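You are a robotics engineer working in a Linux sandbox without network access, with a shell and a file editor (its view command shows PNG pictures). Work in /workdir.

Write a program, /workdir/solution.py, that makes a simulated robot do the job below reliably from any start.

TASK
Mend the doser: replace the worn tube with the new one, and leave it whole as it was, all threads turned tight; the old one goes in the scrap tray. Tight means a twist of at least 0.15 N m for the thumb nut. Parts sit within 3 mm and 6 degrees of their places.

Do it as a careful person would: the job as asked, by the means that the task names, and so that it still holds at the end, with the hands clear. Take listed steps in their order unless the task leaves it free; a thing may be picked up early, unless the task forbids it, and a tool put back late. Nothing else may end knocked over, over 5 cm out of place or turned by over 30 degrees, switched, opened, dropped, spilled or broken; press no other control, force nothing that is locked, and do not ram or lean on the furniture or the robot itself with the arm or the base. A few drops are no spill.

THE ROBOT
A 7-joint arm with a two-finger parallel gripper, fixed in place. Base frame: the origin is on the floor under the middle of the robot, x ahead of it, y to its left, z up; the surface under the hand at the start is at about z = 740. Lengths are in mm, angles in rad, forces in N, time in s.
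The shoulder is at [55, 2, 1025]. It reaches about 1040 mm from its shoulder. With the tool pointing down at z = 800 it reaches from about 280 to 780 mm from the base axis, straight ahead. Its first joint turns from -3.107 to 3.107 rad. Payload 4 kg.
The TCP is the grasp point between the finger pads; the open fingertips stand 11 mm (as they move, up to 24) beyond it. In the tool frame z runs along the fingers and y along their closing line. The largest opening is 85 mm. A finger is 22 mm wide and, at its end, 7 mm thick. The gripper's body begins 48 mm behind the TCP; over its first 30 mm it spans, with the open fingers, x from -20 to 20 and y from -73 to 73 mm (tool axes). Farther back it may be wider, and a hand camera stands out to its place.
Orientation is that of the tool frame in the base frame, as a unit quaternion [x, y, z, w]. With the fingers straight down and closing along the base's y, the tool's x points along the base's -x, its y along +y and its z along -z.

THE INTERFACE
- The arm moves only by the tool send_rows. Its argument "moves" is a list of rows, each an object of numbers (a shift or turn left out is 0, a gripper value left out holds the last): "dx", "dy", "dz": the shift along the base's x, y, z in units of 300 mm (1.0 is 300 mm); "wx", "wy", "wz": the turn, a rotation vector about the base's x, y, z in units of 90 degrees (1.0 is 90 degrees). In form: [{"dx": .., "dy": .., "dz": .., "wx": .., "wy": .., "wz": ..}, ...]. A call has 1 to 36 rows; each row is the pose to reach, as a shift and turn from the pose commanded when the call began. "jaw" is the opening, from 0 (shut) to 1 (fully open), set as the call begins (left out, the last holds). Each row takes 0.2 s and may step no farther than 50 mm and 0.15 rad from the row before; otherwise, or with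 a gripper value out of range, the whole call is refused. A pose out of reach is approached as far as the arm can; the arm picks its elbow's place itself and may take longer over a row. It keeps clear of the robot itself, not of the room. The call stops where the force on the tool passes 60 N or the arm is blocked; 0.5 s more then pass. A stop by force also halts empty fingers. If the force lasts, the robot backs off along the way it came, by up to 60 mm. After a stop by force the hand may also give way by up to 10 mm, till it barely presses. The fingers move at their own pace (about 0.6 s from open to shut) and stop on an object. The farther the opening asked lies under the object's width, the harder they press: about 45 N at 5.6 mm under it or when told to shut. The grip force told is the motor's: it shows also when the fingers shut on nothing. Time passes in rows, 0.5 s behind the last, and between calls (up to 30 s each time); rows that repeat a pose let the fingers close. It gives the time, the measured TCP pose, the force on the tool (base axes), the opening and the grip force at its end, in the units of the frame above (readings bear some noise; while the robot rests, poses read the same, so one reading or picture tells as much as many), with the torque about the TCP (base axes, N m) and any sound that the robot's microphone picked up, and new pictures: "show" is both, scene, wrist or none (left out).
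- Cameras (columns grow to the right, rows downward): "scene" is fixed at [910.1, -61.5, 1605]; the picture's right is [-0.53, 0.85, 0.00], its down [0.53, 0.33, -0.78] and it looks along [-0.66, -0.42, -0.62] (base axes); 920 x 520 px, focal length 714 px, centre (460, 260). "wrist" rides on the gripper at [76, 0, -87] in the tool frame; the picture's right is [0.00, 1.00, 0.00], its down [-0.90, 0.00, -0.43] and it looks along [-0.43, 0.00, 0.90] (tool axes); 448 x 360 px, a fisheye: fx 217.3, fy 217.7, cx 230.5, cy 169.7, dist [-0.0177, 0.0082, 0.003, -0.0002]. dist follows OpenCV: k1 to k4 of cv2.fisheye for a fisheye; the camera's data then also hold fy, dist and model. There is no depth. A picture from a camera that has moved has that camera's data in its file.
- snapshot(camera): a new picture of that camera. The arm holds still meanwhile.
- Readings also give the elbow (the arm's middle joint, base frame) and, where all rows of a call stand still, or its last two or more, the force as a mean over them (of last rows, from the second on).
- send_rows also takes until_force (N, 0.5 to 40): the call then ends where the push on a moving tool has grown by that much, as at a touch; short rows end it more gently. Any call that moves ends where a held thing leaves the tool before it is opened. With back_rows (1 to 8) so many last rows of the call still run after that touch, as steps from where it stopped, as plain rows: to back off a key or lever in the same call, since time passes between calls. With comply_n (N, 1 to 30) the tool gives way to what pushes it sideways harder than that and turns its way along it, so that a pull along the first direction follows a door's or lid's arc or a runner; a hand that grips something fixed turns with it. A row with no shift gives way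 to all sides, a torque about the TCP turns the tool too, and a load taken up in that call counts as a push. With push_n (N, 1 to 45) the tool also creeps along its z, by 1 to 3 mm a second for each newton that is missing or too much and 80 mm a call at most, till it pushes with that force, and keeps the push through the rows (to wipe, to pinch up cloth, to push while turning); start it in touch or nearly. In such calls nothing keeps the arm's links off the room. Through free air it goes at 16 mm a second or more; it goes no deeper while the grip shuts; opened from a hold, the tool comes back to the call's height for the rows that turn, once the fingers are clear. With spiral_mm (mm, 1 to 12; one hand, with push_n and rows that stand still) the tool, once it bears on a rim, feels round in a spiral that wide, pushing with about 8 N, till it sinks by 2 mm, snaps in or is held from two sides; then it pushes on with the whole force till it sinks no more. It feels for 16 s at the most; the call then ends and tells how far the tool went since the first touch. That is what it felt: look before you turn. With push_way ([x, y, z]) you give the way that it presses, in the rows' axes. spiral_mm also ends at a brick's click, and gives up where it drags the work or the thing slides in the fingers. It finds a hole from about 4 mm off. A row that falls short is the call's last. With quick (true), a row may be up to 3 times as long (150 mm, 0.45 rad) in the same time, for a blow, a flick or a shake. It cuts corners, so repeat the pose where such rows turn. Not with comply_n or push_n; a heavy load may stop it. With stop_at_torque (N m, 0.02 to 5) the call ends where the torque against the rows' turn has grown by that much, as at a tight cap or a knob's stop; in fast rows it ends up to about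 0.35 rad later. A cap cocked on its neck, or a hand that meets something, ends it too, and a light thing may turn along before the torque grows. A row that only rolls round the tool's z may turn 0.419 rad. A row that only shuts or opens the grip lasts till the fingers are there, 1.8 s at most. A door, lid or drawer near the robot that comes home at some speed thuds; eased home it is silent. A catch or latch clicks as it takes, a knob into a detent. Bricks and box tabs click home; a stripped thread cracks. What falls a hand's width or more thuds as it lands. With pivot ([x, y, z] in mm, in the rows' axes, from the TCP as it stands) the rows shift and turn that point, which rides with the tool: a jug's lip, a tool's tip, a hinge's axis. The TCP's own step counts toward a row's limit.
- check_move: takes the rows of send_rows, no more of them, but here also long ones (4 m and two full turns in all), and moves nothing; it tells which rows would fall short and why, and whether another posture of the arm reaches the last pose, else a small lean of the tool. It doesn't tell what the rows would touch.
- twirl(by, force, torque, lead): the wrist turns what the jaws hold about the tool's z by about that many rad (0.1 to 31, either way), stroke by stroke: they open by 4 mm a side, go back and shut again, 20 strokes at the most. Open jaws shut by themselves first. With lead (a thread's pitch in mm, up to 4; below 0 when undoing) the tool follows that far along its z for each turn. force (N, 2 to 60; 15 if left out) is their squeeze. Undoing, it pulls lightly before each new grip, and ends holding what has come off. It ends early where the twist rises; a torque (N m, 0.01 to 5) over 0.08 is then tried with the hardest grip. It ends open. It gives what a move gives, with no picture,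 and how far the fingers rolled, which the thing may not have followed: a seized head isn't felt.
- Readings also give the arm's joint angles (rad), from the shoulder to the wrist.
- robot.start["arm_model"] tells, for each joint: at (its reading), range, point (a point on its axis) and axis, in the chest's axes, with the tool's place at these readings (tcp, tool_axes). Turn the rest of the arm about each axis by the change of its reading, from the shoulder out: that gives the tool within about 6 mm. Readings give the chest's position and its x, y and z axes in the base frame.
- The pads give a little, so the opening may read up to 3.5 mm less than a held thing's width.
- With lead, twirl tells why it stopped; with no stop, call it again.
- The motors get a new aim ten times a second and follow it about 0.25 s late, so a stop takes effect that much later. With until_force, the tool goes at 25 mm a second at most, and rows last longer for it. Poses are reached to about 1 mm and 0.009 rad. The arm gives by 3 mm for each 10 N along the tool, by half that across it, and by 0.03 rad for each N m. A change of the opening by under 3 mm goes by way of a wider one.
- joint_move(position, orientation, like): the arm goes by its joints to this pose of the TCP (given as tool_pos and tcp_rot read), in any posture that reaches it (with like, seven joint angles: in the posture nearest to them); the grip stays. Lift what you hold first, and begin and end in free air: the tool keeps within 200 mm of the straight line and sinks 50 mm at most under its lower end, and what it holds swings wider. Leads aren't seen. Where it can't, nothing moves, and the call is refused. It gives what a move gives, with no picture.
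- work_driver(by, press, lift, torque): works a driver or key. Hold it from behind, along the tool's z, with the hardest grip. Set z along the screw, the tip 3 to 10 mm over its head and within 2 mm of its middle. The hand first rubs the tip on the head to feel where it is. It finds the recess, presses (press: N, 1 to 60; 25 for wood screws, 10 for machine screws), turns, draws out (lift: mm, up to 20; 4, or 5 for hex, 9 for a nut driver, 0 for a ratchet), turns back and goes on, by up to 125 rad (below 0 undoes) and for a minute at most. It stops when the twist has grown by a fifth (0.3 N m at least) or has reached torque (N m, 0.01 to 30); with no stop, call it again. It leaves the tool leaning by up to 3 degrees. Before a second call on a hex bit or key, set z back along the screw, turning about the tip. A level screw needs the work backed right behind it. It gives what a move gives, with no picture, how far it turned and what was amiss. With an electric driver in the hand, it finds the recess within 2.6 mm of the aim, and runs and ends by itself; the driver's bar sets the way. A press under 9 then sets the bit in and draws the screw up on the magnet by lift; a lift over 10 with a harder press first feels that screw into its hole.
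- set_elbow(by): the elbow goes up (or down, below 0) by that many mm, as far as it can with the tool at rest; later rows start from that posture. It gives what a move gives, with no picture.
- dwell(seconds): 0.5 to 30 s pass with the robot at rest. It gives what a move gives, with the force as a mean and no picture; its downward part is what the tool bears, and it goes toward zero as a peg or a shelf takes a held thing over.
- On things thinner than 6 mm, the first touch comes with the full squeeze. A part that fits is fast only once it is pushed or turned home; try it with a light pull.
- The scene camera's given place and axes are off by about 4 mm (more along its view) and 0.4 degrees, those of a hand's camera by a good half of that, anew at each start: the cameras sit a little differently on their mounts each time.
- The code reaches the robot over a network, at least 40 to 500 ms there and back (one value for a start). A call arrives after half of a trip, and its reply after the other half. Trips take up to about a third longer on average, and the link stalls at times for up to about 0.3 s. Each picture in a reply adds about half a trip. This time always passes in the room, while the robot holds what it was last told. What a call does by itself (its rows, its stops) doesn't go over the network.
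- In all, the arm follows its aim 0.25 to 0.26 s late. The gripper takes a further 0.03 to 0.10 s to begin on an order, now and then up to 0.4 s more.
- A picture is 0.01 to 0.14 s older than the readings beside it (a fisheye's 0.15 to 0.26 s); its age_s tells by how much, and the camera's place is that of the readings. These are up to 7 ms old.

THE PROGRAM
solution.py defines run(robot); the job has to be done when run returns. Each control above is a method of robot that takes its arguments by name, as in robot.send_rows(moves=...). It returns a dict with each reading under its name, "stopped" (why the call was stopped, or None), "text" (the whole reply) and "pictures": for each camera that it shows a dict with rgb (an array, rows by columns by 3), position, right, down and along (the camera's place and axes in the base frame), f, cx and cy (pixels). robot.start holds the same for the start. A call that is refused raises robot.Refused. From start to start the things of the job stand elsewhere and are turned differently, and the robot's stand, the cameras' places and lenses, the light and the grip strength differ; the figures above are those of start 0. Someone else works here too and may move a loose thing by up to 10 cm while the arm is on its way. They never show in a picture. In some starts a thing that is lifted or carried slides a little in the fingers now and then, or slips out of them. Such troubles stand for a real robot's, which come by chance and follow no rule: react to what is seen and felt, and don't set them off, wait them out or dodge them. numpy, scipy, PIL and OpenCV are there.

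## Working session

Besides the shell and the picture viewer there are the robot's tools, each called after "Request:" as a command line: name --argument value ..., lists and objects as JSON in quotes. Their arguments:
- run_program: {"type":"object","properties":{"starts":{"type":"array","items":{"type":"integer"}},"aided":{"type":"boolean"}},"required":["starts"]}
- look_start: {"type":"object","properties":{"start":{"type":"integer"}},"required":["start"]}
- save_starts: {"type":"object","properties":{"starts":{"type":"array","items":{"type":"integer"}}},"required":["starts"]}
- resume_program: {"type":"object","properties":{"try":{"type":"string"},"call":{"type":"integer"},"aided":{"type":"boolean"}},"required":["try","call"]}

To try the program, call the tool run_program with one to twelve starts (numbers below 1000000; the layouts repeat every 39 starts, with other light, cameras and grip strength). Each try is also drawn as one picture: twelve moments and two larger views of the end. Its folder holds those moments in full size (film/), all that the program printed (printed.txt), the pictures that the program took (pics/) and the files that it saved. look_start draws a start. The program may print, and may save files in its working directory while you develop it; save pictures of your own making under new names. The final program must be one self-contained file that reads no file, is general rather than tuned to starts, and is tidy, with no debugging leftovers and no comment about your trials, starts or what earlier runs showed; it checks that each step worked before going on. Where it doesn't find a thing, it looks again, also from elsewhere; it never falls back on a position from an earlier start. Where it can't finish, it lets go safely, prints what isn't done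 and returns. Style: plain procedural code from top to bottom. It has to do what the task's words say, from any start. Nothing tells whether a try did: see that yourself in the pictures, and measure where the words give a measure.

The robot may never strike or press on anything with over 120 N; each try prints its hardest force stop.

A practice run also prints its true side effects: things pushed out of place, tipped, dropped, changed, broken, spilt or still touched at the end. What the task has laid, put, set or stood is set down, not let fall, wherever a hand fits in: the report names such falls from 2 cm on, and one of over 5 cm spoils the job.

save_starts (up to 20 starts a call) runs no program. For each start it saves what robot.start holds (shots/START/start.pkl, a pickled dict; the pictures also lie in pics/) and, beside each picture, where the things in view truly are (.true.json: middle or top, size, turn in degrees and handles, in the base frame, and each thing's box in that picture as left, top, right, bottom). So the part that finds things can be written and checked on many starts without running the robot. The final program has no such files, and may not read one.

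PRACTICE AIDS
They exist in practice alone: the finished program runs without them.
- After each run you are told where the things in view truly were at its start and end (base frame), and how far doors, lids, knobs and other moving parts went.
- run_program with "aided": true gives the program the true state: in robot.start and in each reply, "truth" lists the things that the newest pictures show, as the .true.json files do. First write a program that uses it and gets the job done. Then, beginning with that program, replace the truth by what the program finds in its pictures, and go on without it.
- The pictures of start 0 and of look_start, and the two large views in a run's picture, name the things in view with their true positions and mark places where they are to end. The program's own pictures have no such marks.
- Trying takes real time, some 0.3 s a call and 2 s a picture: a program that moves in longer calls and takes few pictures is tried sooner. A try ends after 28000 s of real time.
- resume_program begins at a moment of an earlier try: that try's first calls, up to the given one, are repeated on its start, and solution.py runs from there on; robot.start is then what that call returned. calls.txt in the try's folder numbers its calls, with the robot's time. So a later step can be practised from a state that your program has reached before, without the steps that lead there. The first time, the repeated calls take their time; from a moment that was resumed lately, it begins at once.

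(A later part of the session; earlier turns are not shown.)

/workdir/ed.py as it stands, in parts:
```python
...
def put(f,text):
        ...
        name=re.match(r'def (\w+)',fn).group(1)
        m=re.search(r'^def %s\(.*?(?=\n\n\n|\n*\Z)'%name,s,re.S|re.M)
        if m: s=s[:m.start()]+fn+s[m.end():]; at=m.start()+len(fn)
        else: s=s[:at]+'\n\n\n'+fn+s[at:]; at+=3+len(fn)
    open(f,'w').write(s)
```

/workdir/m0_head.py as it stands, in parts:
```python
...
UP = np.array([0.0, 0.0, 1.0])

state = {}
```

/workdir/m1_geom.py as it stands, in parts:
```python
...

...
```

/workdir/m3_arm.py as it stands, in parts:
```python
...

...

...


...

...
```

View /workdir/v/a.png

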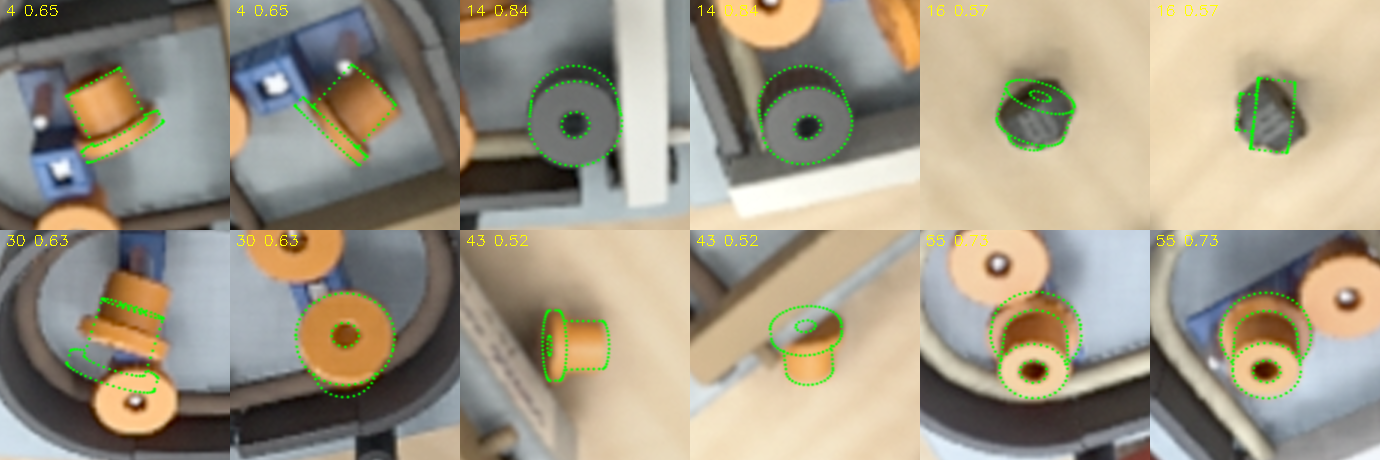

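```bash
cd /workdir && cat > /tmp/e.py <<'EOF'
import sys; sys.path.insert(0,'/workdir')
from ed import *
sub('m1_geom.py','''POSTS = [(ring(7, x), 51, 74, 0) for x in (60, -60)]
''','''POSTS = [(ring(7, x), 51, 74, 0) for x in (60, -60)]
STUDS = [(ring(3, x), 74, 88, 0) for x in (60, -60)]
ROTOR = [(box(-7, 7, -7, 7), 50, 70, 0)] + [(ring(2.5, x), 53, 70, 0) for x in (21, -21)]
''')
put('m1_geom.py','''
def shape_of(name, whole=False):
    """A thing's shape. The doser's includes the parts that are on it now; unless whole, only what shows well."""
    prisms = list(THINGS[name]["prisms"])
    if name == "doser":
        prisms += STUDS + ROTOR if whole else []
        for part in sorted(state["fitted"]):
            prisms += moved(KNOB if part == "cover" and not whole else THINGS[part]["prisms"], *THINGS[part]["seat"])
    return solid(*prisms)
''')
put('m3_arm.py','''
def line(start, goal, step):
    """Poses that take the fingertips straight from start to goal."""
    start, goal = start @ frame(PADS), goal @ frame(PADS)
    count = int(np.ceil(max(np.linalg.norm((goal - start)[:3, 3]) / step,
                            np.linalg.norm(turn_between(start, goal)) / 0.12, 1)))
    return [between(start, goal, k / count) @ frame(-PADS) for k in range(1, count + 1)]


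def lower(height, step, force=3):
    """Go straight down to a height, or till something is touched."""
    slide(raised(state["aim"], height - state["aim"][2, 3]), step, until_force=force)


def feel(goal, step):
    """Go gently to goal, and on past what only brushes the tool. Tells whether it got there."""
    for _ in range(4):
        start = state["aim"]
        if slide(goal, step, until_force=3):
            return True
        if np.linalg.norm((state["aim"] - start)[:3, 3]) < 1.5 or state["held"] and not holds():
            break
    return False
''')
sub('m3_arm.py','place(pose, (0, 0, 20))','place(pose, PADS)','''def follow(poses''','''def holds():
    return opening() > 8 and state["reading"]["grasp_force"] > 15


def follow(poses''')
sub('m0_head.py','''UP = np.array([0.0, 0.0, 1.0])
''','''UP = np.array([0.0, 0.0, 1.0])
PADS = np.array([0.0, 0.0, 20.0])  # where the nearly shut fingers grip, in the tool frame
LEANS = (-0.66, 0.91)              # how far the hand can lean over the table: camera down, camera up
''')
put('m4_find.py','''
def see(view, name):
    """Update a thing's pose from a picture; it may have been moved. Tells whether it shows."""
    known = state["poses"][name]
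    enough = 0.62 if name in (*ROUND, "new tube") and name not in state["strayed"] else 0.5
    pose, share = confirm([view], name, known)
    if name in ROUND and share < 0.75:
        pose, share = likeliest([(pose, share)] + [confirm([view], name, shifted(known, heading(way) * 5))
                                                   for way in range(6)])
    if share < enough:
        pose = None if name in ROUND else search(view, name, known[:3, 3], 150)
    if pose is not None:
        state["poses"][name] = pose
    return pose is not None


def side_views(name, point):
    """Two near pictures of a place, from the sides where the hand has most room and a free view."""
    def hindrance(tool):
        sight = np.linspace(point + UP * 10, tool[:3, 3] - tool[:3, :3] @ (-76, 0, 87), 40)
        return tool[2, 3] + 3 * overlap(known, sight).max()

    known = skyline(name, 12, clutter=False)
    tools = [clear_above(name, downward((*point[:2], CARRY + 20) + heading(yaw) * 20, yaw))
             for yaw in bearing(point) + np.linspace(-2.1, 2.1, 4)]
    views = []
    for tool in sorted(tools, key=hindrance)[:2]:
        travel(tool, CARRY if views else LOOKOUT - 20)
        views.append(look())
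    return views


def best_stance(views, name, point):
    """How a round part lies near a point: upright, on its head, on its side or askew. Gives its pose and a score."""
    points = [near for near in patches(views, name) if np.linalg.norm(near[:2] - point[:2]) < 25]
    known, core = skyline(name, 0, clutter=False), corners(name) * 0.6 + UP * 5
    results = []
    for start in points[:3] + [point]:
        tilts, freedom = [THINGS[name]["lying"]], (4, 4, 1, 0.02, 0.02, 0.3)
        if gap(level(start), state["poses"]["doser"]) < 100:
            tilts, freedom = tilts + [0.7, 2.3], (4, 4, 6, 0.1, 0.1, 0.3)
        for tilt, way in [(0, 0), (np.pi, 0), *itertools.product(tilts, np.radians(np.arange(0, 360, 30)))]:
            pose, share = confirm(views, name, stood(name, start, tilt, way), freedom, (7, 5, 3, 2, 2))
            sunk = np.mean(overlap(known, place(pose, core)) > 0) + 0.1 * max(TABLE - 1 - underside(name, pose), 0)
            # Seen from above, an upright part has the fewest edges, so its share comes cheapest.
            results.append((pose, share - 0.5 * sunk - 0.06 * (tilt_of(pose) < 0.6)))
    return likeliest(results)


def find_round(name, centres):
    """The pose of a stray nut or roller. The longer the search lasts, the poorer a view of it will do."""
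    visited, results = [], []
    for centre, enough in zip(centres, (0.62, 0.56, 0.5)):
        points = [point for point in patches(survey(centre) + [look("scene")], name)
                  if all(np.linalg.norm(point - old) > 12 for old in visited)]
        for point in points[:6]:
            if likeliest(results)[1] < 0.68:
                visited.append(point)
                results.append(best_stance(side_views(name, point), name, point))
        if likeliest(results)[1] > enough:
            return likeliest(results)[0]
    raise RuntimeError(f"the {name} is nowhere to be seen")


def find_again(name):
    """Look from above for a thing that is not where it was: round that place first, then to both sides."""
    last = on_table(state["poses"][name][:3, 3])
    centres = last + np.outer((0, 220, -220), np.cross(UP, heading(bearing(last))))
    pose = find_round(name, centres) if name in ROUND else None
    for centre in centres:
        if pose is None:
            pose = find_flat(survey(centre), name, last)
    state["poses"][name] = search_table(name) if pose is None else pose
    state["strayed"].add(name)
''')
sub('m4_find.py','''shape_of(name)["tops"][cells_of''','''shape_of(name, True)["tops"][cells_of''',
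'''tool[:3, 3] - tool[:3, :3] @ (-76, 0, 87), 40)''','''(tool @ np.linalg.inv(state["tool in camera"]))[:3, 3], 40)''')
s=open('m5_job.py').read()
for a,b in (('def slanting_grasp','def best_grasp'),('def holds','def take_hold')): s=s[:s.index(a)]+s[s.index(b):]
open('m5_job.py','w').write(s)
put('m5_job.py','''
def check_grip(view, freedom=(0.4, 0.4, 4), slides=(0, 5)):
    """Measure the held part's pose in the fingers; it may have slid down. Tells whether it shows there."""
    name, known = state["held"], view["tool"] @ state["grip"]
    turns = (0, 0, 0) if name in ROUND else (0.03, 0.03, 0.06)
    pose, share = likeliest(fit([view], shape_of(name), raised(known, -slid), freedom + turns) for slid in slides)
    trace_fit([view], name, known, pose, share)  # DEV
    if share > 0.45:
        state["grip"] = np.linalg.inv(view["tool"]) @ pose
    return share > 0.45


def reach_for(name):
    """Bring the open fingers round a part. Gives the grasp aimed at, or None if something was in the way."""
    def hover():
        tool = raised(best_grasp(name), 36)
        return clear_above(name, tool) if name in state["strayed"] else tool

    fitted = name in state["fitted"]
    set_jaw(THINGS[name]["opening"])
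    view = approach("doser" if fitted else name, hover)
    ideal = best_grasp(name)
    if fitted:
        pose, share = confirm([view], name, seat_of(name), (1, 1, 3 * (name in NUTS), 0, 0, 0))
        state["poses"][name] = pose if share > 0.5 and name != "cover" else seat_of(name)
        ideal = shifted(ideal, (state["poses"][name] - seat_of(name))[:3, 3])
    goal, start = reachable(ideal, slack=6), state["aim"]
    if feel(raised(goal, 23), step=4):
        feel(goal, step=2)
    if state["tool"][2, 3] < goal[2, 3] + 3.5 + 1.5 * min(len(state["blocked"]), 3):
        return ideal
    state["blocked"].append(ideal)
    slide(raised(state["aim"], start[2, 3] - state["aim"][2, 3]), step=10)
    return None


def pick(name):
    """Take a part from the doser or from where it lies. Tells whether it is held."""
    ideal = reach_for(name)
    if ideal is None:
        return False
    set_jaw(0)
    take_hold(name, ideal)
    if holds() and name in NUTS and name in state["fitted"]:
        for _ in range(5):
            if twirl(by=-31, lead=-PITCH):
                break
    if not holds():
        set_jaw(THINGS[name]["opening"])
        state["held"] = None
        return False
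    if not toppled(name):
        check_grip(look(), (2, 2, 0.3), slides=(0,))
    state["fitted"].discard(name)
    state["strayed"].discard(name)
    state["blocked"] = []
    slide(raised(state["aim"], THINGS[name]["depth"] + 4), step=4, until_force=12)
    return not lost()


def touch_down(pose, height=CARRY):
    """Carry the held part at a height and lower it to a pose, by feel. Tells whether it stands there."""
    name = state["held"]
    goal = reachable(pose @ np.linalg.inv(state["grip"]), slack=5)
    if travel(raised(goal, height - lowest(goal)), height):
        if not toppled(name):
            check_grip(look())
        goal = raised(goal, underside(name, pose) - lowest(goal))
        if feel(raised(goal, 12), step=5):
            feel(raised(goal, -6), step=1)
    if lost():
        return False
    if state["tool"][2, 3] > goal[2, 3] + 11:
        state["taken"].append(footprint(name, pose))
        return False
    state["poses"][name] = pose
    return True


def set_down(pose):
    """Put the held part down at a pose. Tells whether it was seen there afterwards."""
    name = state["held"]
    if not touch_down(pose):
        return False
    let_go()
    return see(look(), name)


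def let_go():
    """Open the fingers and lift them clear of the part."""
    name, state["held"] = state["held"], None
    set_jaw(THINGS[name]["opening"])
    slide(raised(state["aim"], 30), step=10)


def leaning(point, yaw, lean):
    """The tool with its pads at a point, leant about the fingers' closing line."""
    return downward(point, yaw) @ frame(turn=(0, lean, 0)) @ frame(-PADS)


def turning_place(name):
    """A free place, and a direction across the arm in which the hand has room to lean both ways."""
    tops, points = skyline(name, 16), hand_points(THINGS[name]["opening"])
    options = []
    for rank, spot in enumerate(free_spots(name)[:2400:12]):
        for way in bearing(spot) + np.copysign((1.2, 1.55, 1.9), wrist_turn(state["tool"])):
            tools = [leaning(spot + UP * 14, way, lean) for lean in np.linspace(*LEANS, 4)]
            depth = sum(overlap(tops, place(tool, points)).sum() for tool in tools)
            options.append(((spot, way), -depth - 0.01 * rank - 100 * max(max(map(overreach, tools)) + 15, 0)))
    if not options:
        raise RuntimeError(f"there is no room to turn the {name} over")
    return likeliest(options)[0]


def stand_up(name):
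    """Turn a toppled part upright on a free place, by quarter turns. The fingers stay round it lest it roll."""
    spot, way = turning_place(name)
    tilts = [np.pi - 0.01, THINGS[name]["lying"]][int(tilt_of(state["poses"][name]) < 2.3):]
    carried = downward(spot, way) @ state["grip"]
    poses = [stood(name, spot, tilts[0], way + half) @ frame(turn=UP * spin)
             for half in (0, np.pi) for spin in np.radians(np.arange(0, 360, 5))]
    pose = min(poses, key=lambda pose: np.linalg.norm(turn_between(pose, carried)))
    if not touch_down(pose):
        return
    sense = np.sign(np.cos(toward(pose) - way))
    for tilt in tilts:
        state["poses"][name] = stood(name, spot, tilt, toward(pose))
        pads = spot + UP * (16.5 if name in ROLLERS and tilt > 2.3 else 13) + state["poses"][name][:3, 2] * (3, 3, 0)
        before, after = (leaning(pads, way, np.mean(LEANS) + share * sense * min(tilt, np.pi / 2))
                         for share in (-0.5, 0.5))
        state["held"] = None
        set_jaw(30)
        slide(before, step=3)
        set_jaw(0)
        take_hold(name, before)
        turned_up = after @ state["grip"]
        if not touch_down(shifted(turned_up, spot - (*place(turned_up, UP * 10)[:2], underside(name, turned_up))),
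                          TABLE + 15):
            return
    let_go()
    state["poses"][name] = level(spot)
'''.replace('def touch_down','def lost_(name):\n    pass\n\n\ndef touch_down'))
s=open('m5_job.py').read().replace('def lost_(name):\n    pass\n\n\n','')
import re
def cut(n):
    global s
    m=re.search(r'^def %s\(.*?\n\n\n'%n,s,re.S|re.M); s=s[:m.start()]+s[m.end():]; return m.group(0)
t=cut('touch_down'); s=s.replace('def set_down',t+'def set_down'); t=cut('leaning'); s=s.replace('def turning_place',t+'def turning_place')
open('m5_job.py','w').write(s)
put('m5_job.py','''
def install(name):
    """Put the held part in its place on the doser. Tells whether it sits there."""
    if name in state["doubted"]:
        state["doubted"].remove(name)
        if park(name):
            find_again(name)
        return False
    if awkward(name) or not insert(name):
        if not lost():
            park(name)
        return False
    tight = name not in NUTS or tighten()
    let_go()
    state["fitted"].add(name)
    if not tight:
        state["doubted"].add(name)
    view = look()
    return tight and see(view, "doser") and is_seated(view, name)
''')
sub('m5_job.py','''    for _ in range(6):
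        if twirl(by=31''','''    for _ in range(5):
        if twirl(by=31''','strayed=set(), held','strayed=set(), doubted=set(), held','''    for _ in range(12):
        if state["held"] or pick''','''    for _ in range(10):
        if state["held"] or pick''')
EOF
python3 /tmp/e.py; ./build.sh dev; grep -n '^def ' m5_job.py | cut -d' ' -f2 | cut -d'(' -f1 | xargs; ./lg.sh 018_start237 322 348 170 | grep -v '^ aim\|spot\|survey\|TRUTH\|set_jaw'
```

```text
1395 solution.py
easiest grasps toppled toward round_grasp best_grasp approach take_hold check_grip let_go reach_for twirl pick lost touch_down set_down park leaning turning_place stand_up scrap_pose scrap seated_tool insert tighten is_seated awkward install move get_ready look_round withdraw run
 fit cover 0.58 [106.4 -524.5 740. ] d [-1.9 2.4 0. ] [0. 0. 4.1] err [-19.6 -1.5 -74. ] yaw -90.9 tilt 0
 fit cover 0.45 [108.9 -522.4 751.8] d [2.5 2. 11.8] [12.6 4.3 -4. ] err [-18.3 -1.9 -62.5] yaw 85.6 tilt 0
 fit cover 0.55 [119.1 -503.6 740. ] d [0.1 -1.2 0. ] [0. 0. 0.1] err [-6.9 19.4 -74. ] yaw -88.9 tilt 0
 fit cover 0.51 [116.9 -465.1 740. ] d [0.6 2. 0. ] [0. 0. -7.] err [-9.1 57.9 -74. ] yaw -180.0 tilt 0
 fit cover 0.44 [120.2 -506.9 744.1] d [1.1 -3.2 4.1] [14.1 -5. 0.9] COLOUR [0.29 0.38 -0.31] err [-3. 17.6 -70.3] yaw -88.6 tilt 0
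 fit cover 0.61 [106.9 -512.3 740. ] d [1. 0.5 0. ] [0. 0. 4.1] err [-19.1 10.7 -74. ] yaw 179.1 tilt 0
 fit cover 0.56 [140.4 -544.2 740. ] d [-1. 1.3 0. ] [0. 0. -0.8] err [14.4 -21.2 -74. ] yaw -179.8 tilt 0
 fit cover 0.52 [108.4 -511. 746.5] d [1.5 1.4 6.5] [-2.2 -11.4 1.2] err [-15.7 13.5 -67.7] yaw 0.5 tilt 0
 fit cover 0.43 [133. -486. 763.] d [-1.2 -3.9 -2. ] [-8.2 -18.2 3.9] err [10.8 38.7 -51.8] yaw 4.8 tilt 0
 fit cover 0.54 [120.3 -502.2 765. ] d [-0.1 0.5 0. ] [0. 0. 0.] err [-5.7 20.8 -49. ] yaw 175.0 tilt 0
 fit cover 0.42 [119.4 -508.6 778.9] d [-0.9 -5.1 6.8] [-3. 9.3 -0.8] err [-7.6 8.7 -36.5] yaw -10.5 tilt 0
 fit cover 0.42 [93.6 -514.6 777.3] d [2.8 -0.7 4.7] [3.5 9.2 1.3] err [-34.3 0.2 -40.2] yaw -15.5 tilt 0
 fit cover 0.61 [117.1 -503.3 765. ] d [1.7 1.9 0. ] [0. 0. 3.7] err [-8.9 19.7 -49. ] yaw 178.7 tilt 0
 fit cover 0.50 [117.4 -502.7 759.3] d [-0.5 1.4 -12.6] [10. 0.6 1.5] COLOUR [0.08 -0.03 -0.5 ] err [-7.2 18.7 -54.9] yaw -0.1 tilt 0
 fit cover 0.51 [110.8 -498.1 765. ] d [3.1 -0.5 0. ] [0. 0. -0.5] err [-15.2 24.9 -49. ] yaw -89.5 tilt 0
 fit cover 0.57 [104.7 -542. 765. ] d [-0.5 -1. 0. ] [0. 0. 1.9] err [-21.3 -19. -49. ] yaw -93.1 tilt 0
 fit cover 0.57 [107. -543.7 764.9] d [2.1 -1.4 -1.1] [-2. 2.9 0.2] err [-12.9 -26.2 -52.3] yaw 86.8 tilt 0
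 fit cover 0.53 [110.4 -510.9 765. ] d [-2.5 -0.5 0. ] [0. 0. 1.6] err [-15.6 12.1 -49. ] yaw -177.4 tilt 0
 fit cover 0.53 [136.9 -521. 765. ] d [1.1 2.2 0. ] [0. 0. -3.4] err [10.9 2. -49. ] yaw -86.4 tilt 0
 fit cover 0.46 [109.7 -513.9 768.4] d [-1.6 -3. -1.9] [0. -8.2 -1.7] err [-11.2 10.4 -46.8] yaw 5.0 tilt 0
 fit cover 0.55 [105. -514.8 765. ] d [2.4 0.7 0. ] [0. 0. 1.] err [-21. 8.2 -49. ] yaw -178.0 tilt 0
 fit cover 0.52 [130.8 -539.2 765. ] d [0.1 -0.7 0. ] [0. 0. -2.8] err [4.8 -16.2 -49. ] yaw 172.2 tilt 0
 fit cover 0.56 [164. -512.1 765. ] d [0.1 0.8 0. ] [0. 0. -2.3] err [38. 10.9 -49. ] yaw 172.7 tilt 0
 fit cover 0.45 [153.8 -516. 745.2] d [-1.2 -3.9 4.8] [-5.2 -3.1 -1.3] COLOUR [-0.25 -0.27 -0.2 ] err [36.4 6.5 -72.4] yaw 0.8 tilt 0
 fit cover 0.51 [115.7 -513.1 765. ] d [2.9 -0.1 0. ] [0. 0. 3.3] err [-10.3 9.9 -49. ] yaw -169.7 tilt 0
 fit cover 0.47 [114.8 -516.9 787.2] d [-0.9 -3.9 22.1] [-9.4 -7.2 -1.4] err [-5.9 9. -28.4] yaw 10.8 tilt 0
 fit cover 0.51 [149.1 -513.4 765. ] d [0.5 4.6 0. ] [0. 0. -1.2] err [23.1 9.6 -49. ] yaw 179.8 tilt 0
 fit cover 0.46 [146.7 -519. 745.5] d [1.5 -1.7 -4.5] [5.6 -1.9 -2.5] err [25.6 10.5 -71.6] yaw -3.1 tilt 0
 fit cover 0.51 [120.3 -511.2 765. ] d [-0.2 1.7 0. ] [0. 0. 0.5] err [-5.7 11.8 -49. ] yaw -94.5 tilt 0
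 fit cover 0.44 [120.6 -509.4 753.5] d [0.3 2.5 -7.5] [-6.1 0.3 4.5] COLOUR [0.19 0.17 -0.39] err [-4.4 18.5 -61.6] yaw 91.6 tilt 0
 fit cover 0.55 [124.9 -509.3 765. ] d [-0.7 1. 0. ] [0. 0. -0.3] err [-1.1 13.7 -49. ] yaw -89.3 tilt 0
 fit cover 0.57 [135.5 -533. 765. ] d [-2.8 0.4 0. ] [0. 0. -0.5] err [9.5 -10. -49. ] yaw -179.5 tilt 0
 fit cover 0.49 [137.8 -534.8 765.7] d [2.8 -2.4 -4.1] [11.1 -0.1 -0.4] err [7.3 -7.5 -50.1] yaw -0.1 tilt 0
 fit cover 0.53 [133. -516.6 765. ] d [-0.3 1.5 0. ] [0. 0. -0.7] err [7. 6.4 -49. ] yaw -89.7 tilt 0
 fit cover 0.53 [145.8 -542. 765. ] d [-2.8 1.6 0. ] [0. 0. 0.2] err [19.8 -19. -49. ] yaw -178.8 tilt 0
 fit cover 0.52 [138.7 -536.2 763.4] d [-2.5 1.2 -19.3] [-5.2 -0.3 -0.5] err [7.9 -8.2 -52.7] yaw -0.2 tilt 0
 fit cover 0.51 [80.3 -500.1 765. ] d [-1.9 2.6 0. ] [0. 0. 2.6] err [-45.7 22.9 -49. ] yaw 171.6 tilt 0
 fit cover 0.53 [145.1 -482.7 765. ] d [1.6 -0.4 0. ] [0. 0. 5.5] err [19.1 40.3 -49. ] yaw -95.5 tilt 0
 fit cover 0.44 [145.2 -482.3 769.7] d [1.3 0.4 -2. ] [8.4 -1.4 1.7] err [13.7 39.8 -45.7] yaw 83.8 tilt 0
 fit cover 0.40 [140.8 -529.6 758.9] d [-3.1 -2.8 -21.3] [-1.2 -10. 5.8] err [8.5 -5.4 -57. ] yaw 0.5 tilt 0
 fit cover 0.50 [121.6 -506.4 758.4] d [-3.4 1.4 -10.3] [-21. -5.3 3.1] COLOUR [0.13 0.06 -0.47] err [-5.1 17.6 -55.7] yaw 89.7 tilt 0
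 fit cover 0.52 [95.1 -517.5 765. ] d [0.2 0.5 0. ] [0. 0. 2.8] err [-30.9 5.5 -49. ] yaw 165.8 tilt 0
 fit cover 0.56 [134.2 -498.7 765. ] d [1. -1.1 0. ] [0. 0. 0.] err [8.2 24.3 -49. ] yaw 169.0 tilt 0
 fit cover 0.54 [75.8 -551.1 765. ] d [-1.3 2.7 0. ] [0. 0. -0.7] err [-50.2 -28.1 -49. ] yaw -89.7 tilt 0
 fit cover 0.40 [129. -503.1 789.1] d [-1.3 -0.6 9.2] [-6.9 0.7 0.1] err [-1.6 13.3 -28.1] yaw -13.7 tilt 0
 fit cover 0.53 [130.4 -534.4 795. ] d [-3. -0.3 0. ] [0. 0. 0.6] err [4.4 -11.4 -19. ] yaw -178.4 tilt 0
 fit cover 0.48 [131.7 -534.2 788.2] d [1.4 -0.4 -2.9] [-6.1 -1.7 0.2] err [6.9 -15.8 -26.8] yaw 0.5 tilt 0
 fit cover 0.57 [92.2 -541. 795. ] d [-1.2 0.2 0. ] [0. 0. 2.] err [-33.8 -18. -19. ] yaw 177.0 tilt 0
 fit cover 0.45 [94.2 -537.5 782.6] d [2.1 -0.8 -0.8] [9.1 0.9 2.7] err [-33.3 -21.2 -33.6] yaw -8.3 tilt 0
 fit cover 0.56 [118.9 -514.7 795. ] d [2. -1.7 0. ] [0. 0. 1.9] err [-7.1 8.3 -19. ] yaw 176.9 tilt 0
 fit cover 0.56 [119.6 -515.8 797.1] d [0.2 -0.7 -1.6] [1.6 -1.8 2.4] err [-3.5 4.8 -17.5] yaw -0.3 tilt 0
 fit cover 0.45 [116.4 -511.8 799.1] d [2. 0.4 -9.1] [1.2 -1.5 4.1] err [-3.8 5.8 -17.9] yaw -79.3 tilt 0
 fit cover 0.56 [118. -517. 795.] d [1.1 0.7 0. ] [0. 0. -4.3] err [-8. 6. -19.] yaw -177.3 tilt 0
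 fit cover 0.51 [119.7 -517.1 799.4] d [1.2 -0.1 1.8] [4.8 3.6 -1.2] err [-3.4 6. -14.9] yaw 2.4 tilt 0
 fit cover 0.40 [125. -523.3 797.2] d [1.2 -1.2 2.6] [3.9 -5. -0.4] err [-2.3 4.1 -17.7] yaw 81.7 tilt 0
 fit cover 0.51 [107.9 -523.7 795. ] d [0.4 1.1 0. ] [0. 0. 4.6] err [-18.1 -0.7 -19. ] yaw -90.4 tilt 0
 fit cover 0.58 [96.7 -496.2 795. ] d [-1.4 2.7 0. ] [0. 0. -0.4] err [-29.3 26.8 -19. ] yaw -179.4 tilt 0
 fit cover 0.59 [120.5 -470.2 795. ] d [-1.1 0.5 0. ] [0. 0. -6.4] err [-5.5 52.8 -19. ] yaw -179.4 tilt 0
 fit cover 0.45 [125.4 -473.2 794.4] d [3.1 -1.2 13.4] [5.5 -4.4 5.5] err [-3.7 54.1 -20.9] yaw 3.8 tilt 0
 fit cover 0.55 [80. -482.1 795. ] d [-1.6 5. 0. ] [0. 0. 1.4] err [-46. 40.9 -19. ] yaw -87.6 tilt 0
 fit cover 0.55 [101.2 -457.2 795. ] d [-3.9 1.7 0. ] [0. 0. -0.8] err [-24.8 65.8 -19. ] yaw -89.8 tilt 0
 fit cover 0.51 [109.2 -543.2 795. ] d [-3. 2.7 0. ] [0. 0. 1.3] err [-16.8 -20.2 -19. ] yaw -87.7 tilt 0
 fit cover 0.48 [92. -494.1 764.8] d [1.8 -1.8 9.2] [-0.4 2. 0. ] COLOUR [-0.14 -0.19 -0.13] err [-39.8 34.5 -52.3] yaw -86.1 tilt 0
 fit cover 0.53 [130.1 -516.3 795. ] d [-0.9 1.4 0. ] [0. 0. 0.6] err [4.1 6.7 -19. ] yaw -88.4 tilt 0
 fit cover 0.52 [82.6 -515. 795. ] d [-1.4 -2. 0. ] [0. 0. 2.2] err [-43.4 8. -19. ] yaw 171.2 tilt 0
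 fit cover 0.43 [133.5 -521.5 816.2] d [3.6 -5.2 19.7] [-8.8 6.4 2.5] err [1.4 0.9 0.5] yaw -89.7 tilt 0
 fit cover 0.39 [89.8 -549.1 763.2] d [1.7 -3.4 -0. ] [0.3 -2.9 2.9] err [-44.2 -25.6 -53.9] yaw 64.5 tilt 0
 fit cover 0.50 [125.1 -510.5 795. ] d [-1.2 2.6 0. ] [0. 0. -4.3] err [-0.9 12.5 -19. ] yaw 170.7 tilt 0
 fit cover 0.49 [124. -512.5 799.7] d [-0.8 -1.7 1.8] [-10.2 3.9 2.5] err [-4.1 5.5 -15.6] yaw -7.7 tilt 0
 fit cover 0.63 [97.6 -528.6 795. ] d [-0.5 -1.5 0. ] [0. 0. 3.3] err [-28.4 -5.6 -19. ] yaw 166.3 tilt 0
 fit cover 0.53 [133. -506.4 795. ] d [-2.7 -0.4 0. ] [0. 0. -3.8] err [7. 16.6 -19. ] yaw 165.2 tilt 0
 fit cover 0.57 [78. -548.8 795. ] d [1.1 -0.5 0. ] [0. 0. -0.9] err [-48. -25.8 -19. ] yaw -89.9 tilt 0
 fit cover 0.45 [102. -526.4 781.9] d [0.4 -1.8 2.3] [-5.1 0.9 0.7] err [-29. -9.8 -35.2] yaw -16.6 tilt 0
 fit cover 0.52 [148.4 -497.4 825. ] d [-2.9 -2.1 0. ] [0. 0. -1.2] err [22.4 25.6 11. ] yaw 179.8 tilt 0
 fit cover 0.47 [147.6 -496.9 821.6] d [-0.8 0.5 -3.4] [-4.3 5.5 -1.3] COLOUR [0.26 0.35 -0.39] err [21.4 24.7 7.5] yaw -1.7 tilt 0
 fit cover 0.41 [125. -516. 817.5] d [0.3 2.8 -9. ] [1.7 1. -0. ] err [-1.3 3. 2.8] yaw -14.2 tilt 0
 fit cover 0.44 [110.1 -548.9 794.9] d [-1.9 3.5 -5.3] [-3.2 4.4 -2.3] err [-14.8 -33.8 -22.1] yaw 87.4 tilt 0
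 fit cover 0.54 [151.8 -495.6 825. ] d [0.6 -0.2 0. ] [0. 0. -1.2] err [25.8 27.4 11. ] yaw 179.8 tilt 0
 fit cover 0.41 [150.7 -492.5 816.1] d [-1.1 3.1 -9.2] [13.7 5.1 -1.3] COLOUR [0.1 0.13 -0.69] err [24.9 28.8 2. ] yaw -2.7 tilt 0
 fit cover 0.33 [94.7 -552.9 819.5] d [-0. -0.2 -6.2] [6.3 -2.1 2.4] err [-26.3 -34.4 3.5] yaw 2.6 tilt 0
 fit cover 0.39 [150.6 -492.7 814.9] d [1.1 3.6 -1.5] [13.2 16.1 -2.3] COLOUR [0.01 0.03 -0.82] err [24.4 29.9 0.9] yaw -2.8 tilt 0
 fit cover 0.52 [120.2 -529.8 825. ] d [-0.9 2.1 0. ] [0. 0. 0.7] err [-5.8 -6.8 11. ] yaw -172.3 tilt 0
 fit cover 0.54 [120.3 -522.6 813.2] d [-0.2 6.8 -14.8] [-5.6 8.4 -3.5] err [-2.9 1.2 -1.2] yaw 3.9 tilt 0
 fit cover 0.57 [163.1 -479.6 825. ] d [1.1 0.7 0. ] [0. 0. 0.2] err [37.1 43.4 11. ] yaw -178.8 tilt 0
 fit cover 0.40 [151.5 -490.1 781.9] d [-2.1 -1. -6.3] [-2.6 -6.7 -2.8] err [32.1 38.8 -35.9] yaw -1.3 tilt 0
 fit cover 0.51 [124.2 -494.7 825. ] d [-1.2 2.7 0. ] [0. 0. 2.2] err [-1.8 28.3 11. ] yaw -158.8 tilt 0
 fit cover 0.47 [126.8 -500.7 799.8] d [2.5 0.7 -7. ] [-8.2 -2.6 1.5] err [2.5 29.8 -17.1] yaw 16.6 tilt 0
 fit cover 0.52 [109.4 -504.2 825. ] d [1.1 -2.4 0. ] [0. 0. -0.3] err [-16.6 18.8 11. ] yaw -179.3 tilt 0
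 fit cover 0.43 [111.9 -506.5 821.3] d [1.5 -1.3 4.8] [0.4 -2.8 1.5] err [-16.7 19.9 6.5] yaw 1.0 tilt 0
 fit cover 0.50 [121.5 -468.5 825. ] d [0.4 1. 0. ] [0. 0. -3.6] err [-4.5 54.5 11. ] yaw -176.6 tilt 0
 fit cover 0.46 [128.6 -475.6 801.5] d [0.2 -0.1 3.3] [3.1 -2.5 1.6] err [-2.9 53.6 -15.8] yaw 1.7 tilt 0
 fit cover 0.52 [93.9 -540.8 825. ] d [0.7 1.8 0. ] [0. 0. 2.8] err [-32.1 -17.8 11. ] yaw 171.8 tilt 0
 fit cover 0.44 [97.3 -541.4 807.1] d [1.5 -0.5 -7. ] [-8. 3.7 0.2] err [-32.3 -20.2 -7.6] yaw -5.6 tilt 0
 fit cover 0.53 [56.2 -520.9 825. ] d [-0.4 2.4 0. ] [0. 0. 0.] err [-69.8 2.1 11. ] yaw 157.0 tilt 0
 fit cover 0.51 [64.4 -536.5 825. ] d [-0.8 1.8 0. ] [0. 0. 1.1] err [-61.6 -13.5 11. ] yaw 158.1 tilt 0
 fit cover 0.42 [73.5 -521.4 784.8] d [0.9 -0.5 4.6] [2.5 0.6 -0.4] err [-60.5 2. -32.3] yaw -16.9 tilt 0
 fit cover 0.49 [125.8 -517.5 814.5] d [-3.4 3.2 -12. ] [-5.9 -6.7 4.1] err [-1.2 2.5 0.1] yaw -5.1 tilt 0
 fit cover 0.55 [88. -533.6 825. ] d [-0.9 0.5 0. ] [0. 0. 2.] err [-38. -10.6 11. ] yaw 165.0 tilt 0
 fit cover 0.50 [96.3 -527.1 805.2] d [2.6 0.7 2.3] [-9.3 4. 1.9] err [-34.5 -11.4 -12.5] yaw -17.8 tilt 0
326 pick/reach_for/approach/travel t1174 [123.1, -554.0, 894.2] F [0 -1 0] w 39.9 q7 -1.0 ['out of reach, approached as far as the arm can: row 13 (row 13: joint 6 at its
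327 pick/reach_for/approach/look wrist
 fit cover 0.44 [106.3 -542.8 764.9] d [-0.7 0.9 0. ] [-0.4 -0. 0.5] err [-13.5 -25.2 -52.3] yaw 87.4 tilt 0
328 pick/reach_for/approach/travel t1181 [133.5, -451.6, 869.9] F [0 0 0] w 39.9 q7 0.6 
329 pick/reach_for/approach/look wrist
 fit cover 0.21 [133.4 -454.6 764.9] d [0.3 -0.1 0. ] [0. 0. -2.] err [7.4 68.4 -49.1] yaw -2.6 tilt 0
330 pick/reach_for/approach/travel t1185 [105.6, -496.2, 868.7] F [0 0 1] w 39.9 q7 0.7 
331 pick/reach_for/approach/look wrist
 fit cover 0.28 [101.8 -497.1 764.9] d [-3. 1.5 0. ] [0. 0. 0.1] err [-24.2 25.9 -49.1] yaw 0.1 tilt 0
332 pick/reach_for/approach/travel t1188 [154.8, -510.4, 867.4] F [0 1 0] w 39.9 q7 0.6 
333 pick/reach_for/approach/look wrist
 fit cover 0.34 [151.3 -515.3 764.9] d [-2.3 -2.8 0. ] [0. 0. 0.5] err [25.3 7.7 -49.1] yaw 0.4 tilt 0
334 pick/reach_for/approach/find_again/look wrist
335 pick/reach_for/approach/find_again/look scene
 fit cover 0.60 [102. -525.6 740. ] d [-1.5 -0.4 0. ] [0. 0. 4.5] err [-24. -2.6 -74. ] yaw -90.5 tilt 0
 fit cover 0.53 [93.3 -494.9 740. ] d [-1.5 -1.2 0. ] [0. 0. -0.2] err [-32.7 28.1 -74. ] yaw -179.2 tilt 0
 fit cover 0.43 [104.9 -523.3 748. ] d [2.9 2.3 8. ] [13. 1.9 -3.7] err [-22.7 -2.5 -66.3] yaw 86.0 tilt 0
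 fit cover 0.63 [116.3 -505.7 740. ] d [1.6 -0.2 0. ] [0. 0. -0.8] err [-9.7 17.3 -74. ] yaw -89.8 tilt 0
 fit cover 0.50 [115.8 -509.1 745.2] d [-0.5 -3.4 5.2] [16.8 2.8 0.7] COLOUR [0.26 0.35 -0.36] err [-8.3 16.9 -69.3] yaw -88.7 tilt 0
 fit cover 0.53 [103.6 -494.2 765. ] d [0.5 -4.1 0. ] [0. 0. -1.2] err [-22.4 28.8 -49. ] yaw 179.8 tilt 0
 fit cover 0.53 [89.1 -530.5 765. ] d [-0.5 0.2 0. ] [0. 0. 0.1] err [-36.9 -7.5 -49. ] yaw -178.9 tilt 0
 fit cover 0.45 [99.6 -498.1 781.3] d [-4. -3.9 16.3] [20.8 2. -0.6] err [-29.8 27.5 -33.5] yaw -0.4 tilt 0
 fit cover 0.63 [116.9 -504.5 765. ] d [-2.4 1.8 0. ] [0. 0. -0.] err [-9.1 18.5 -49. ] yaw 175.0 tilt 0
 fit cover 0.57 [97.4 -505. 765. ] d [2.4 -4.1 0. ] [0. 0. 0.9] err [-28.6 18. -49. ] yaw 175.9 tilt 0
 fit cover 0.45 [118.4 -507.5 775.5] d [1.5 -2.6 7.8] [0.9 5.3 -0.3] err [-8.6 10.8 -39.4] yaw -8.5 tilt 0
 fit cover 0.62 [119.7 -498.2 765. ] d [0.5 -2.7 0. ] [0. 0. -2.8] err [-6.3 24.8 -49. ] yaw 178.2 tilt 0
 fit cover 0.47 [121.8 -504.5 778.8] d [2. -3. 4.6] [11.8 -0.2 -1.5] err [-5.9 12.3 -37. ] yaw -10.8 tilt 0
 fit cover 0.58 [112.2 -509.6 765. ] d [-1.7 -0.6 0. ] [0. 0. -0.8] err [-13.8 13.4 -49. ] yaw -179.8 tilt 0
 fit cover 0.50 [136.1 -523.7 765. ] d [0.6 1.5 0. ] [0. 0. -1.] err [10.1 -0.7 -49. ] yaw -90.0 tilt 0
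 fit cover 0.54 [116.9 -513.8 786. ] d [3.4 -2.8 10.3] [12. -4.6 -0.8] err [-7.3 8.7 -28.1] yaw 0.4 tilt 0
 fit cover 0.52 [120.2 -516.7 765. ] d [1. -2.3 0. ] [0. 0. -1.2] err [-5.8 6.3 -49. ] yaw -90.2 tilt 0
 fit cover 0.50 [89.5 -563.9 765. ] d [2.6 -3.6 0. ] [0. 0. 1.4] err [-36.5 -40.9 -49. ] yaw -93.6 tilt 0
 fit cover 0.51 [123.3 -517.6 769.1] d [-0.4 2.6 -9.2] [-3.2 -4.6 -1.4] err [2.7 1. -47.1] yaw 88.7 tilt 0
 fit cover 0.62 [111. -513.1 765. ] d [-0.1 1.3 0. ] [0. 0. 1.3] err [-15. 9.9 -49. ] yaw -177.7 tilt 0
 fit cover 0.50 [136.2 -525.1 765. ] d [0.8 2.8 0. ] [0. 0. 1.6] err [10.2 -2.1 -49. ] yaw -87.4 tilt 0
 fit cover 0.52 [117.4 -514.2 787.5] d [3.8 -1.1 7.9] [5.7 9.7 -1.4] err [-6.7 8. -26.7] yaw 0.6 tilt 0
 fit cover 0.50 [97.5 -518. 765. ] d [5.3 1.8 0. ] [0. 0. 0.8] err [-28.5 5. -49. ] yaw 175.8 tilt 0
 fit cover 0.43 [114.2 -522. 797.5] d [3.5 -4. -3.6] [12.2 -8.2 2.3] err [-4.7 4. -19.2] yaw 10.0 tilt 0
 fit cover 0.53 [127.8 -554. 765. ] d [3.1 3.6 0. ] [0. 0. -1.4] err [1.8 -31. -49. ] yaw 179.6 tilt 0
 fit cover 0.38 [132.6 -548.4 780.7] d [-3.2 -2.3 -15. ] [-13.4 -3. 4.7] err [14.2 -21.5 -36.9] yaw 6.9 tilt 0
 fit cover 0.62 [107.6 -473.3 765. ] d [-0.9 3.2 0. ] [0. 0. 1.2] err [-18.4 49.7 -49. ] yaw -171.8 tilt 0
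 fit cover 0.43 [112.7 -478.2 771. ] d [5.1 -2.4 19.4] [6.6 -6.3 4.2] err [-13.8 50.6 -44.5] yaw 9.1 tilt 0
 fit cover 0.57 [117.1 -450.5 765. ] d [-2.2 4.5 0. ] [0. 0. 2.3] err [-8.9 72.5 -49. ] yaw -158.7 tilt 0
 fit cover 0.38 [121.7 -472.6 758.5] d [4.6 -7.6 33.4] [9.3 -0.5 -1.4] err [-6. 58.7 -59. ] yaw 13.6 tilt 0
 fit cover 0.72 [119.7 -510.2 765. ] d [-2.3 4.2 0. ] [0. 0. -1.] err [-6.3 12.8 -49. ] yaw -90.0 tilt 0
 fit cover 0.59 [95.4 -536.9 765. ] d [-2.3 -0.9 0. ] [0. 0. 1.5] err [-30.6 -13.9 -49. ] yaw -87.5 tilt 0
 fit cover 0.52 [134.4 -533.2 765. ] d [-1.1 0.1 0. ] [0. 0. -1.] err [8.4 -10.2 -49. ] yaw 180.0 tilt 0
 fit cover 0.54 [121.8 -512.1 756.7] d [1. -0.8 0.5] [4.3 3.2 1.4] err [-6.9 14.9 -58.3] yaw -88.2 tilt 0
 fit cover 0.55 [82.1 -476.4 765. ] d [3.4 -2.6 0. ] [0. 0. 0.4] err [-43.9 46.6 -49. ] yaw -88.6 tilt 0
 fit cover 0.51 [79.7 -437.9 765. ] d [-1.7 0.8 0. ] [0. 0. -0.2] err [-46.3 85.1 -49. ] yaw -179.2 tilt 0
 fit cover 0.53 [106.6 -439.4 765. ] d [-1.8 2. 0. ] [0. 0. -4.7] err [-19.4 83.6 -49. ] yaw -99.7 tilt 0
 fit cover 0.46 [91.8 -486.3 717.4] d [-3. 2.8 1.4] [0.4 3.9 0. ] err [-40.1 42.6 -100. ] yaw -87.2 tilt 0
 fit cover 0.51 [120.1 -506.1 765. ] d [-1.9 2.9 0. ] [0. 0. 2.6] err [-5.9 16.9 -49. ] yaw -92.4 tilt 0
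 fit cover 0.47 [122.1 -510.5 751.4] d [-0.1 -4.4 -2.1] [-3.1 -7.4 1.4] err [-8.6 14.1 -63.6] yaw 85.4 tilt 0
 fit cover 0.51 [39.1 -500. 765. ] d [-4.5 0.9 0. ] [0. 0. 1.1] err [-86.9 23. -49. ] yaw 158.1 tilt 0
 fit cover 0.40 [72. -506.1 711. ] d [6. -6.1 19.8] [-2.6 -0.7 1. ] err [-61.4 16.5 -105.6] yaw -14.6 tilt 0
 fit cover 0.67 [119.5 -504.9 765. ] d [-2.5 1.4 0. ] [0. 0. 4.2] err [-6.5 18.1 -49. ] yaw -90.8 tilt 0
 fit cover 0.48 [120.6 -505.7 755.3] d [0.3 -1.6 -3.2] [-10.2 -6.6 -1.1] COLOUR [0.1 0.02 -0.43] err [-7.8 16.9 -59. ] yaw 86.4 tilt 0
 fit cover 0.60 [121.9 -500.9 765. ] d [-2.8 -2.7 0. ] [0. 0. 0.8] err [-4.1 22.1 -49. ] yaw 169.8 tilt 0
 fit cover 0.52 [71.9 -507.9 765. ] d [-1.4 -1.6 0. ] [0. 0. -4.3] err [-54.1 15.1 -49. ] yaw 164.7 tilt 0
 fit cover 0.51 [98.3 -563.1 765. ] d [3.3 5.3 0. ] [0. 0. -3.3] err [-27.7 -40.1 -49. ] yaw 177.7 tilt 0
 fit cover 0.49 [124.5 -502.7 778.7] d [0.2 -4.2 22.9] [-9.6 1.7 -2.3] err [-5.9 13.2 -38.7] yaw -16.0 tilt 0
 fit cover 0.51 [118.5 -514.8 795. ] d [-0.1 2.7 0. ] [0. 0. -0.6] err [-7.5 8.2 -19. ] yaw -179.6 tilt 0
 fit cover 0.55 [120.2 -515.8 797.3] d [1.7 -1. 2.3] [-13. 3.4 -1.8] err [-4.3 4.8 -17. ] yaw -1.7 tilt 0
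 fit cover 0.59 [133.6 -529.7 784.2] d [2.2 3. -3.4] [12.9 -16.1 -1.5] err [7.9 -6.6 -29.8] yaw -0.2 tilt 0
 fit cover 0.40 [137.7 -525. 776.6] d [-1.2 2.9 -5.5] [-5.2 3.9 0.1] err [13.1 -9.5 -40.2] yaw 96.2 tilt 0
 fit cover 0.56 [121. -516.1 799.7] d [-0.3 1.8 -2.2] [8.9 4.2 0.9] err [-4. 4.6 -14.5] yaw -1.5 tilt 0
 fit cover 0.52 [118.7 -519.1 795. ] d [2.6 0.9 0. ] [0. 0. -3.1] err [-7.3 3.9 -19. ] yaw -176.1 tilt 0
 fit cover 0.52 [119.7 -519.9 804. ] d [-1.1 -0.8 -3. ] [5.2 4.9 -1. ] err [-3.6 3. -10.3] yaw 3.5 tilt 0
 fit cover 0.56 [117.8 -520.7 795. ] d [1.8 4.4 0. ] [0. 0. -0.4] err [-8.2 2.3 -19. ] yaw -173.4 tilt 0
 fit cover 0.49 [120.9 -518.6 804.8] d [1.7 0.7 -0.8] [-6.3 8.4 -1.9] err [-2.2 5.1 -9.6] yaw 4.2 tilt 0
 fit cover 0.52 [109.4 -542.5 795. ] d [0.8 2.5 0. ] [0. 0. -0.3] err [-16.6 -19.5 -19. ] yaw -167.3 tilt 0
 fit cover 0.47 [117.5 -531.4 823.1] d [-0.7 2.4 -5.7] [0.6 -2.1 0.2] err [-3. -2.5 6. ] yaw 17.7 tilt 0
 fit cover 0.51 [122.8 -524.8 795. ] d [-0.8 2.7 0. ] [0. 0. 1.2] err [-3.2 -1.8 -19. ] yaw -87.8 tilt 0
 fit cover 0.50 [129.7 -490.7 795. ] d [-1.4 1.9 0. ] [0. 0. 0.8] err [3.7 32.3 -19. ] yaw -172.2 tilt 0
 fit cover 0.52 [64.6 -540.4 795. ] d [-1.5 2.1 0. ] [0. 0. -2.8] err [-61.4 -17.4 -19. ] yaw 154.2 tilt 0
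 fit cover 0.51 [146.2 -540.9 795. ] d [2.6 4.1 0. ] [0. 0. -1.4] err [20.2 -17.9 -19. ] yaw 179.6 tilt 0
 fit cover 0.39 [65.5 -536.8 808.6] d [0.9 1.9 4. ] [-0.2 1.4 1.7] err [-60.7 -9.8 -6.1] yaw -24.9 tilt 0
 fit cover 0.52 [110. -459.3 795. ] d [-1.1 3.3 0. ] [0. 0. -1.9] err [-16. 63.7 -19. ] yaw -156.9 tilt 0
 fit cover 0.43 [114.4 -474.6 780.6] d [4.4 -2.8 19.8] [5.4 -2.4 2.5] err [-12.5 56.7 -36.8] yaw 19.8 tilt 0
 fit cover 0.55 [126. -520.3 795. ] d [-0.1 2.2 0. ] [0. 0. -0.6] err [0. 2.7 -19. ] yaw -95.6 tilt 0
 fit cover 0.60 [117.3 -469.5 795. ] d [-1.3 3. 0. ] [0. 0. -6.2] err [-8.7 53.5 -19. ] yaw -179.2 tilt 0
 fit cover 0.52 [125.1 -473.5 790.9] d [5.4 -1.6 15.1] [2.9 -5.4 4.8] err [-3.5 53.6 -24.2] yaw 3.1 tilt 0
 fit cover 0.53 [127.1 -521. 795. ] d [-1.5 1.5 0. ] [0. 0. -0.6] err [1.1 2. -19. ] yaw -89.6 tilt 0
 fit cover 0.36 [128.6 -524.8 790.4] d [-0.6 -1.7 3.6] [1.1 0.9 1.4] err [-2.8 3.9 -26.6] yaw -87.0 tilt 0
 fit cover 0.56 [79.4 -510.5 795. ] d [-1.7 -0.4 0. ] [0. 0. 2.3] err [-46.6 12.5 -19. ] yaw 171.3 tilt 0
 fit cover 0.53 [96.1 -531.1 795. ] d [0. -1.1 0. ] [0. 0. 0.4] err [-29.9 -8.1 -19. ] yaw -94.6 tilt 0
 fit cover 0.42 [85.3 -515.3 784.9] d [1.4 -4.9 15.3] [9.6 8.3 -1.7] COLOUR [-0.14 -0.08 -0.2 ] err [-47.2 8.2 -31. ] yaw -6.0 tilt 0
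 fit cover 0.54 [44.1 -513.5 795. ] d [-2. 1.5 0. ] [0. 0. 1.2] err [-81.9 9.5 -19. ] yaw 158.2 tilt 0
 fit cover 0.54 [43.1 -492.3 795. ] d [-0.5 2.8 0. ] [0. 0. -0.4] err [-82.9 30.7 -19. ] yaw 156.6 tilt 0
 fit cover 0.41 [77.2 -518.1 746.9] d [7.3 -4.7 22.4] [6.7 1.5 3. ] err [-57.2 6. -70.6] yaw -11.3 tilt 0
 fit cover 0.52 [104.9 -558.1 795. ] d [-3.6 -0.6 0. ] [0. 0. 2.6] err [-21.1 -35.1 -19. ] yaw 177.6 tilt 0
 fit cover 0.39 [118.4 -547.9 740.2] d [2.4 -0.9 -11.8] [12.1 -1.8 2.4] COLOUR [0.13 0.07 -0.67] err [-14.5 -28.3 -76.6] yaw 0.2 tilt 0
 fit cover 0.50 [125. -523.2 825. ] d [-1.3 0.5 0. ] [0. 0. -1.5] err [-1. -0.2 11. ] yaw 179.5 tilt 0
 fit cover 0.57 [149.8 -496.7 825. ] d [-1.7 -2.9 0. ] [0. 0. -1.4] err [23.8 26.3 11. ] yaw 179.6 tilt 0
 fit cover 0.45 [148.4 -496.3 820. ] d [-1.4 0.4 -5. ] [-5.9 4.4 -1.1] COLOUR [0.26 0.34 -0.39] err [22.7 25.2 5.9] yaw -1.7 tilt 0
 fit cover 0.52 [115.5 -493.9 825. ] d [0.7 -0. 0. ] [0. 0. -0.] err [-10.5 29.1 11. ] yaw -89.0 tilt 0
 fit cover 0.43 [114.9 -498.3 845.1] d [-0.6 -3.3 13.7] [-6.2 -8.9 -0.1] err [-10.6 18.5 29.4] yaw -84.3 tilt 0
 fit cover 0.52 [95.6 -551.2 825. ] d [-0.8 0.1 0. ] [0. 0. 1.5] err [-30.4 -28.2 11. ] yaw 176.5 tilt 0
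 fit cover 0.48 [94.4 -540.5 790.4] d [-1.2 1.6 -9.7] [20. -2.2 1.8] err [-34.1 -22.3 -24.9] yaw -8.3 tilt 0
 fit cover 0.47 [152.5 -492.1 819. ] d [-2.7 1.8 -10.4] [10.1 5.2 -0.9] COLOUR [0.16 0.21 -0.68] err [27.2 28.6 4.7] yaw -1.8 tilt 0
 fit cover 0.51 [106.5 -533.6 825. ] d [3.2 -0.7 0. ] [0. 0. 1.3] err [-19.5 -10.6 11. ] yaw -177.7 tilt 0
 fit cover 0.35 [116.9 -533.1 853.5] d [-0.7 0.5 -1.9] [-0.7 -3.5 -0.5] COLOUR [0.3 0.4 -0.47] err [-0.9 -9.6 36.2] yaw 11.3 tilt 0
 fit cover 0.51 [148.3 -498.7 825. ] d [1.3 -0.2 0. ] [0. 0. -2.8] err [22.3 24.3 11. ] yaw -175.8 tilt 0
 fit cover 0.40 [148.2 -495.2 816.4] d [0.2 3.7 -6.6] [2.7 10.9 -3.4] err [23.3 29.4 2.2] yaw 0.9 tilt 0
 fit cover 0.56 [130.9 -506.7 825. ] d [2.3 3.3 0. ] [0. 0. 0.8] err [4.9 16.3 11. ] yaw -166.2 tilt 0
 fit cover 0.47 [131.3 -503.3 826. ] d [-1.6 1.4 -6.7] [-10.1 -1.6 0.3] COLOUR [0.18 0.22 -0.51] err [12.6 24.2 8.5] yaw 19.4 tilt 0
 fit cover 0.47 [129.2 -500.2 801.6] d [-0.7 -0.8 -12.4] [-9.7 -3.9 2.6] err [5.4 30.5 -15.4] yaw 17.9 tilt 0
 fit cover 0.46 [124.8 -510.3 808. ] d [1.7 -0.9 3. ] [2.1 0. 0.5] err [-6.4 18.5 -8.9] yaw -85.8 tilt 0
 fit cover 0.53 [93.4 -535.2 825. ] d [-3.1 0. 0. ] [0. 0. -2.4] err [-32.6 -12.2 11. ] yaw 172.6 tilt 0
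 fit cover 0.46 [97.3 -536.4 801.8] d [0.3 -1.3 -2.6] [-3.2 6.1 -2.8] err [-33.3 -14.8 -13.2] yaw -7.3 tilt 0
 fit cover 0.46 [96.5 -539.1 768.7] d [-0.6 2.8 -8.6] [8.6 -1.9 -1.1] COLOUR [-0.11 -0.04 -0.29] err [-36.2 -14.8 -47.4] yaw -85.2 tilt 0
 fit cover 0.50 [99.5 -540.5 825. ] d [-1.5 -0.7 0. ] [0. 0. -1.3] err [-26.5 -17.5 11. ] yaw 173.7 tilt 0
 fit cover 0.54 [101.4 -537. 799.5] d [-0.7 1. -5.6] [-6.2 2.8 -0.6] err [-27.1 -18.3 -15.5] yaw -7.4 tilt 0
 fit cover 0.59 [68.7 -557.8 825. ] d [-0.2 0.3 0. ] [0. 0. -1.9] err [-57.3 -34.8 11. ] yaw -90.9 tilt 0
 fit cover 0.48 [85.2 -544.4 762.2] d [1.2 -1.9 -3.4] [1.4 -1.9 4. ] err [-46.7 -26.7 -54.8] yaw 90.6 tilt 0
344 pick/reach_for/approach/travel t1242 [135.6, -529.4, 872.5] F [0 0 0] w 39.6 q7 0.6 
345 pick/reach_for/approach/look wrist
 fit cover 0.47 [133.6 -529.4 784.2] d [0. 0.4 0. ] [0. -0. 0.1] COLOUR [-0.39 -0.61 -1.2 ] err [7.9 -6.3 -29.8] yaw -0.1 tilt 0
 fit cover 0.55 [83.5 -504.8 784.2] d [-0.6 2.5 0. ] [0. 0. -0.7] err [-42.5 18.2 -29.8] yaw -179.7 tilt 0
346 pick/reach_for/approach/travel t1246 [83.2, -505.6, 871.9] F [1 0 0] w 39.6 q7 0.7 
347 pick/reach_for/approach/look wrist
 fit cover 0.23 [85.3 -505.7 784.2] d [1.8 -0.9 0. ] [0. 0. -0.9] err [-40.7 17.3 -29.8] yaw -0.6 tilt 0
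Error the cover can't be made out from near by
== STEP 10 first nut install after call 347
```

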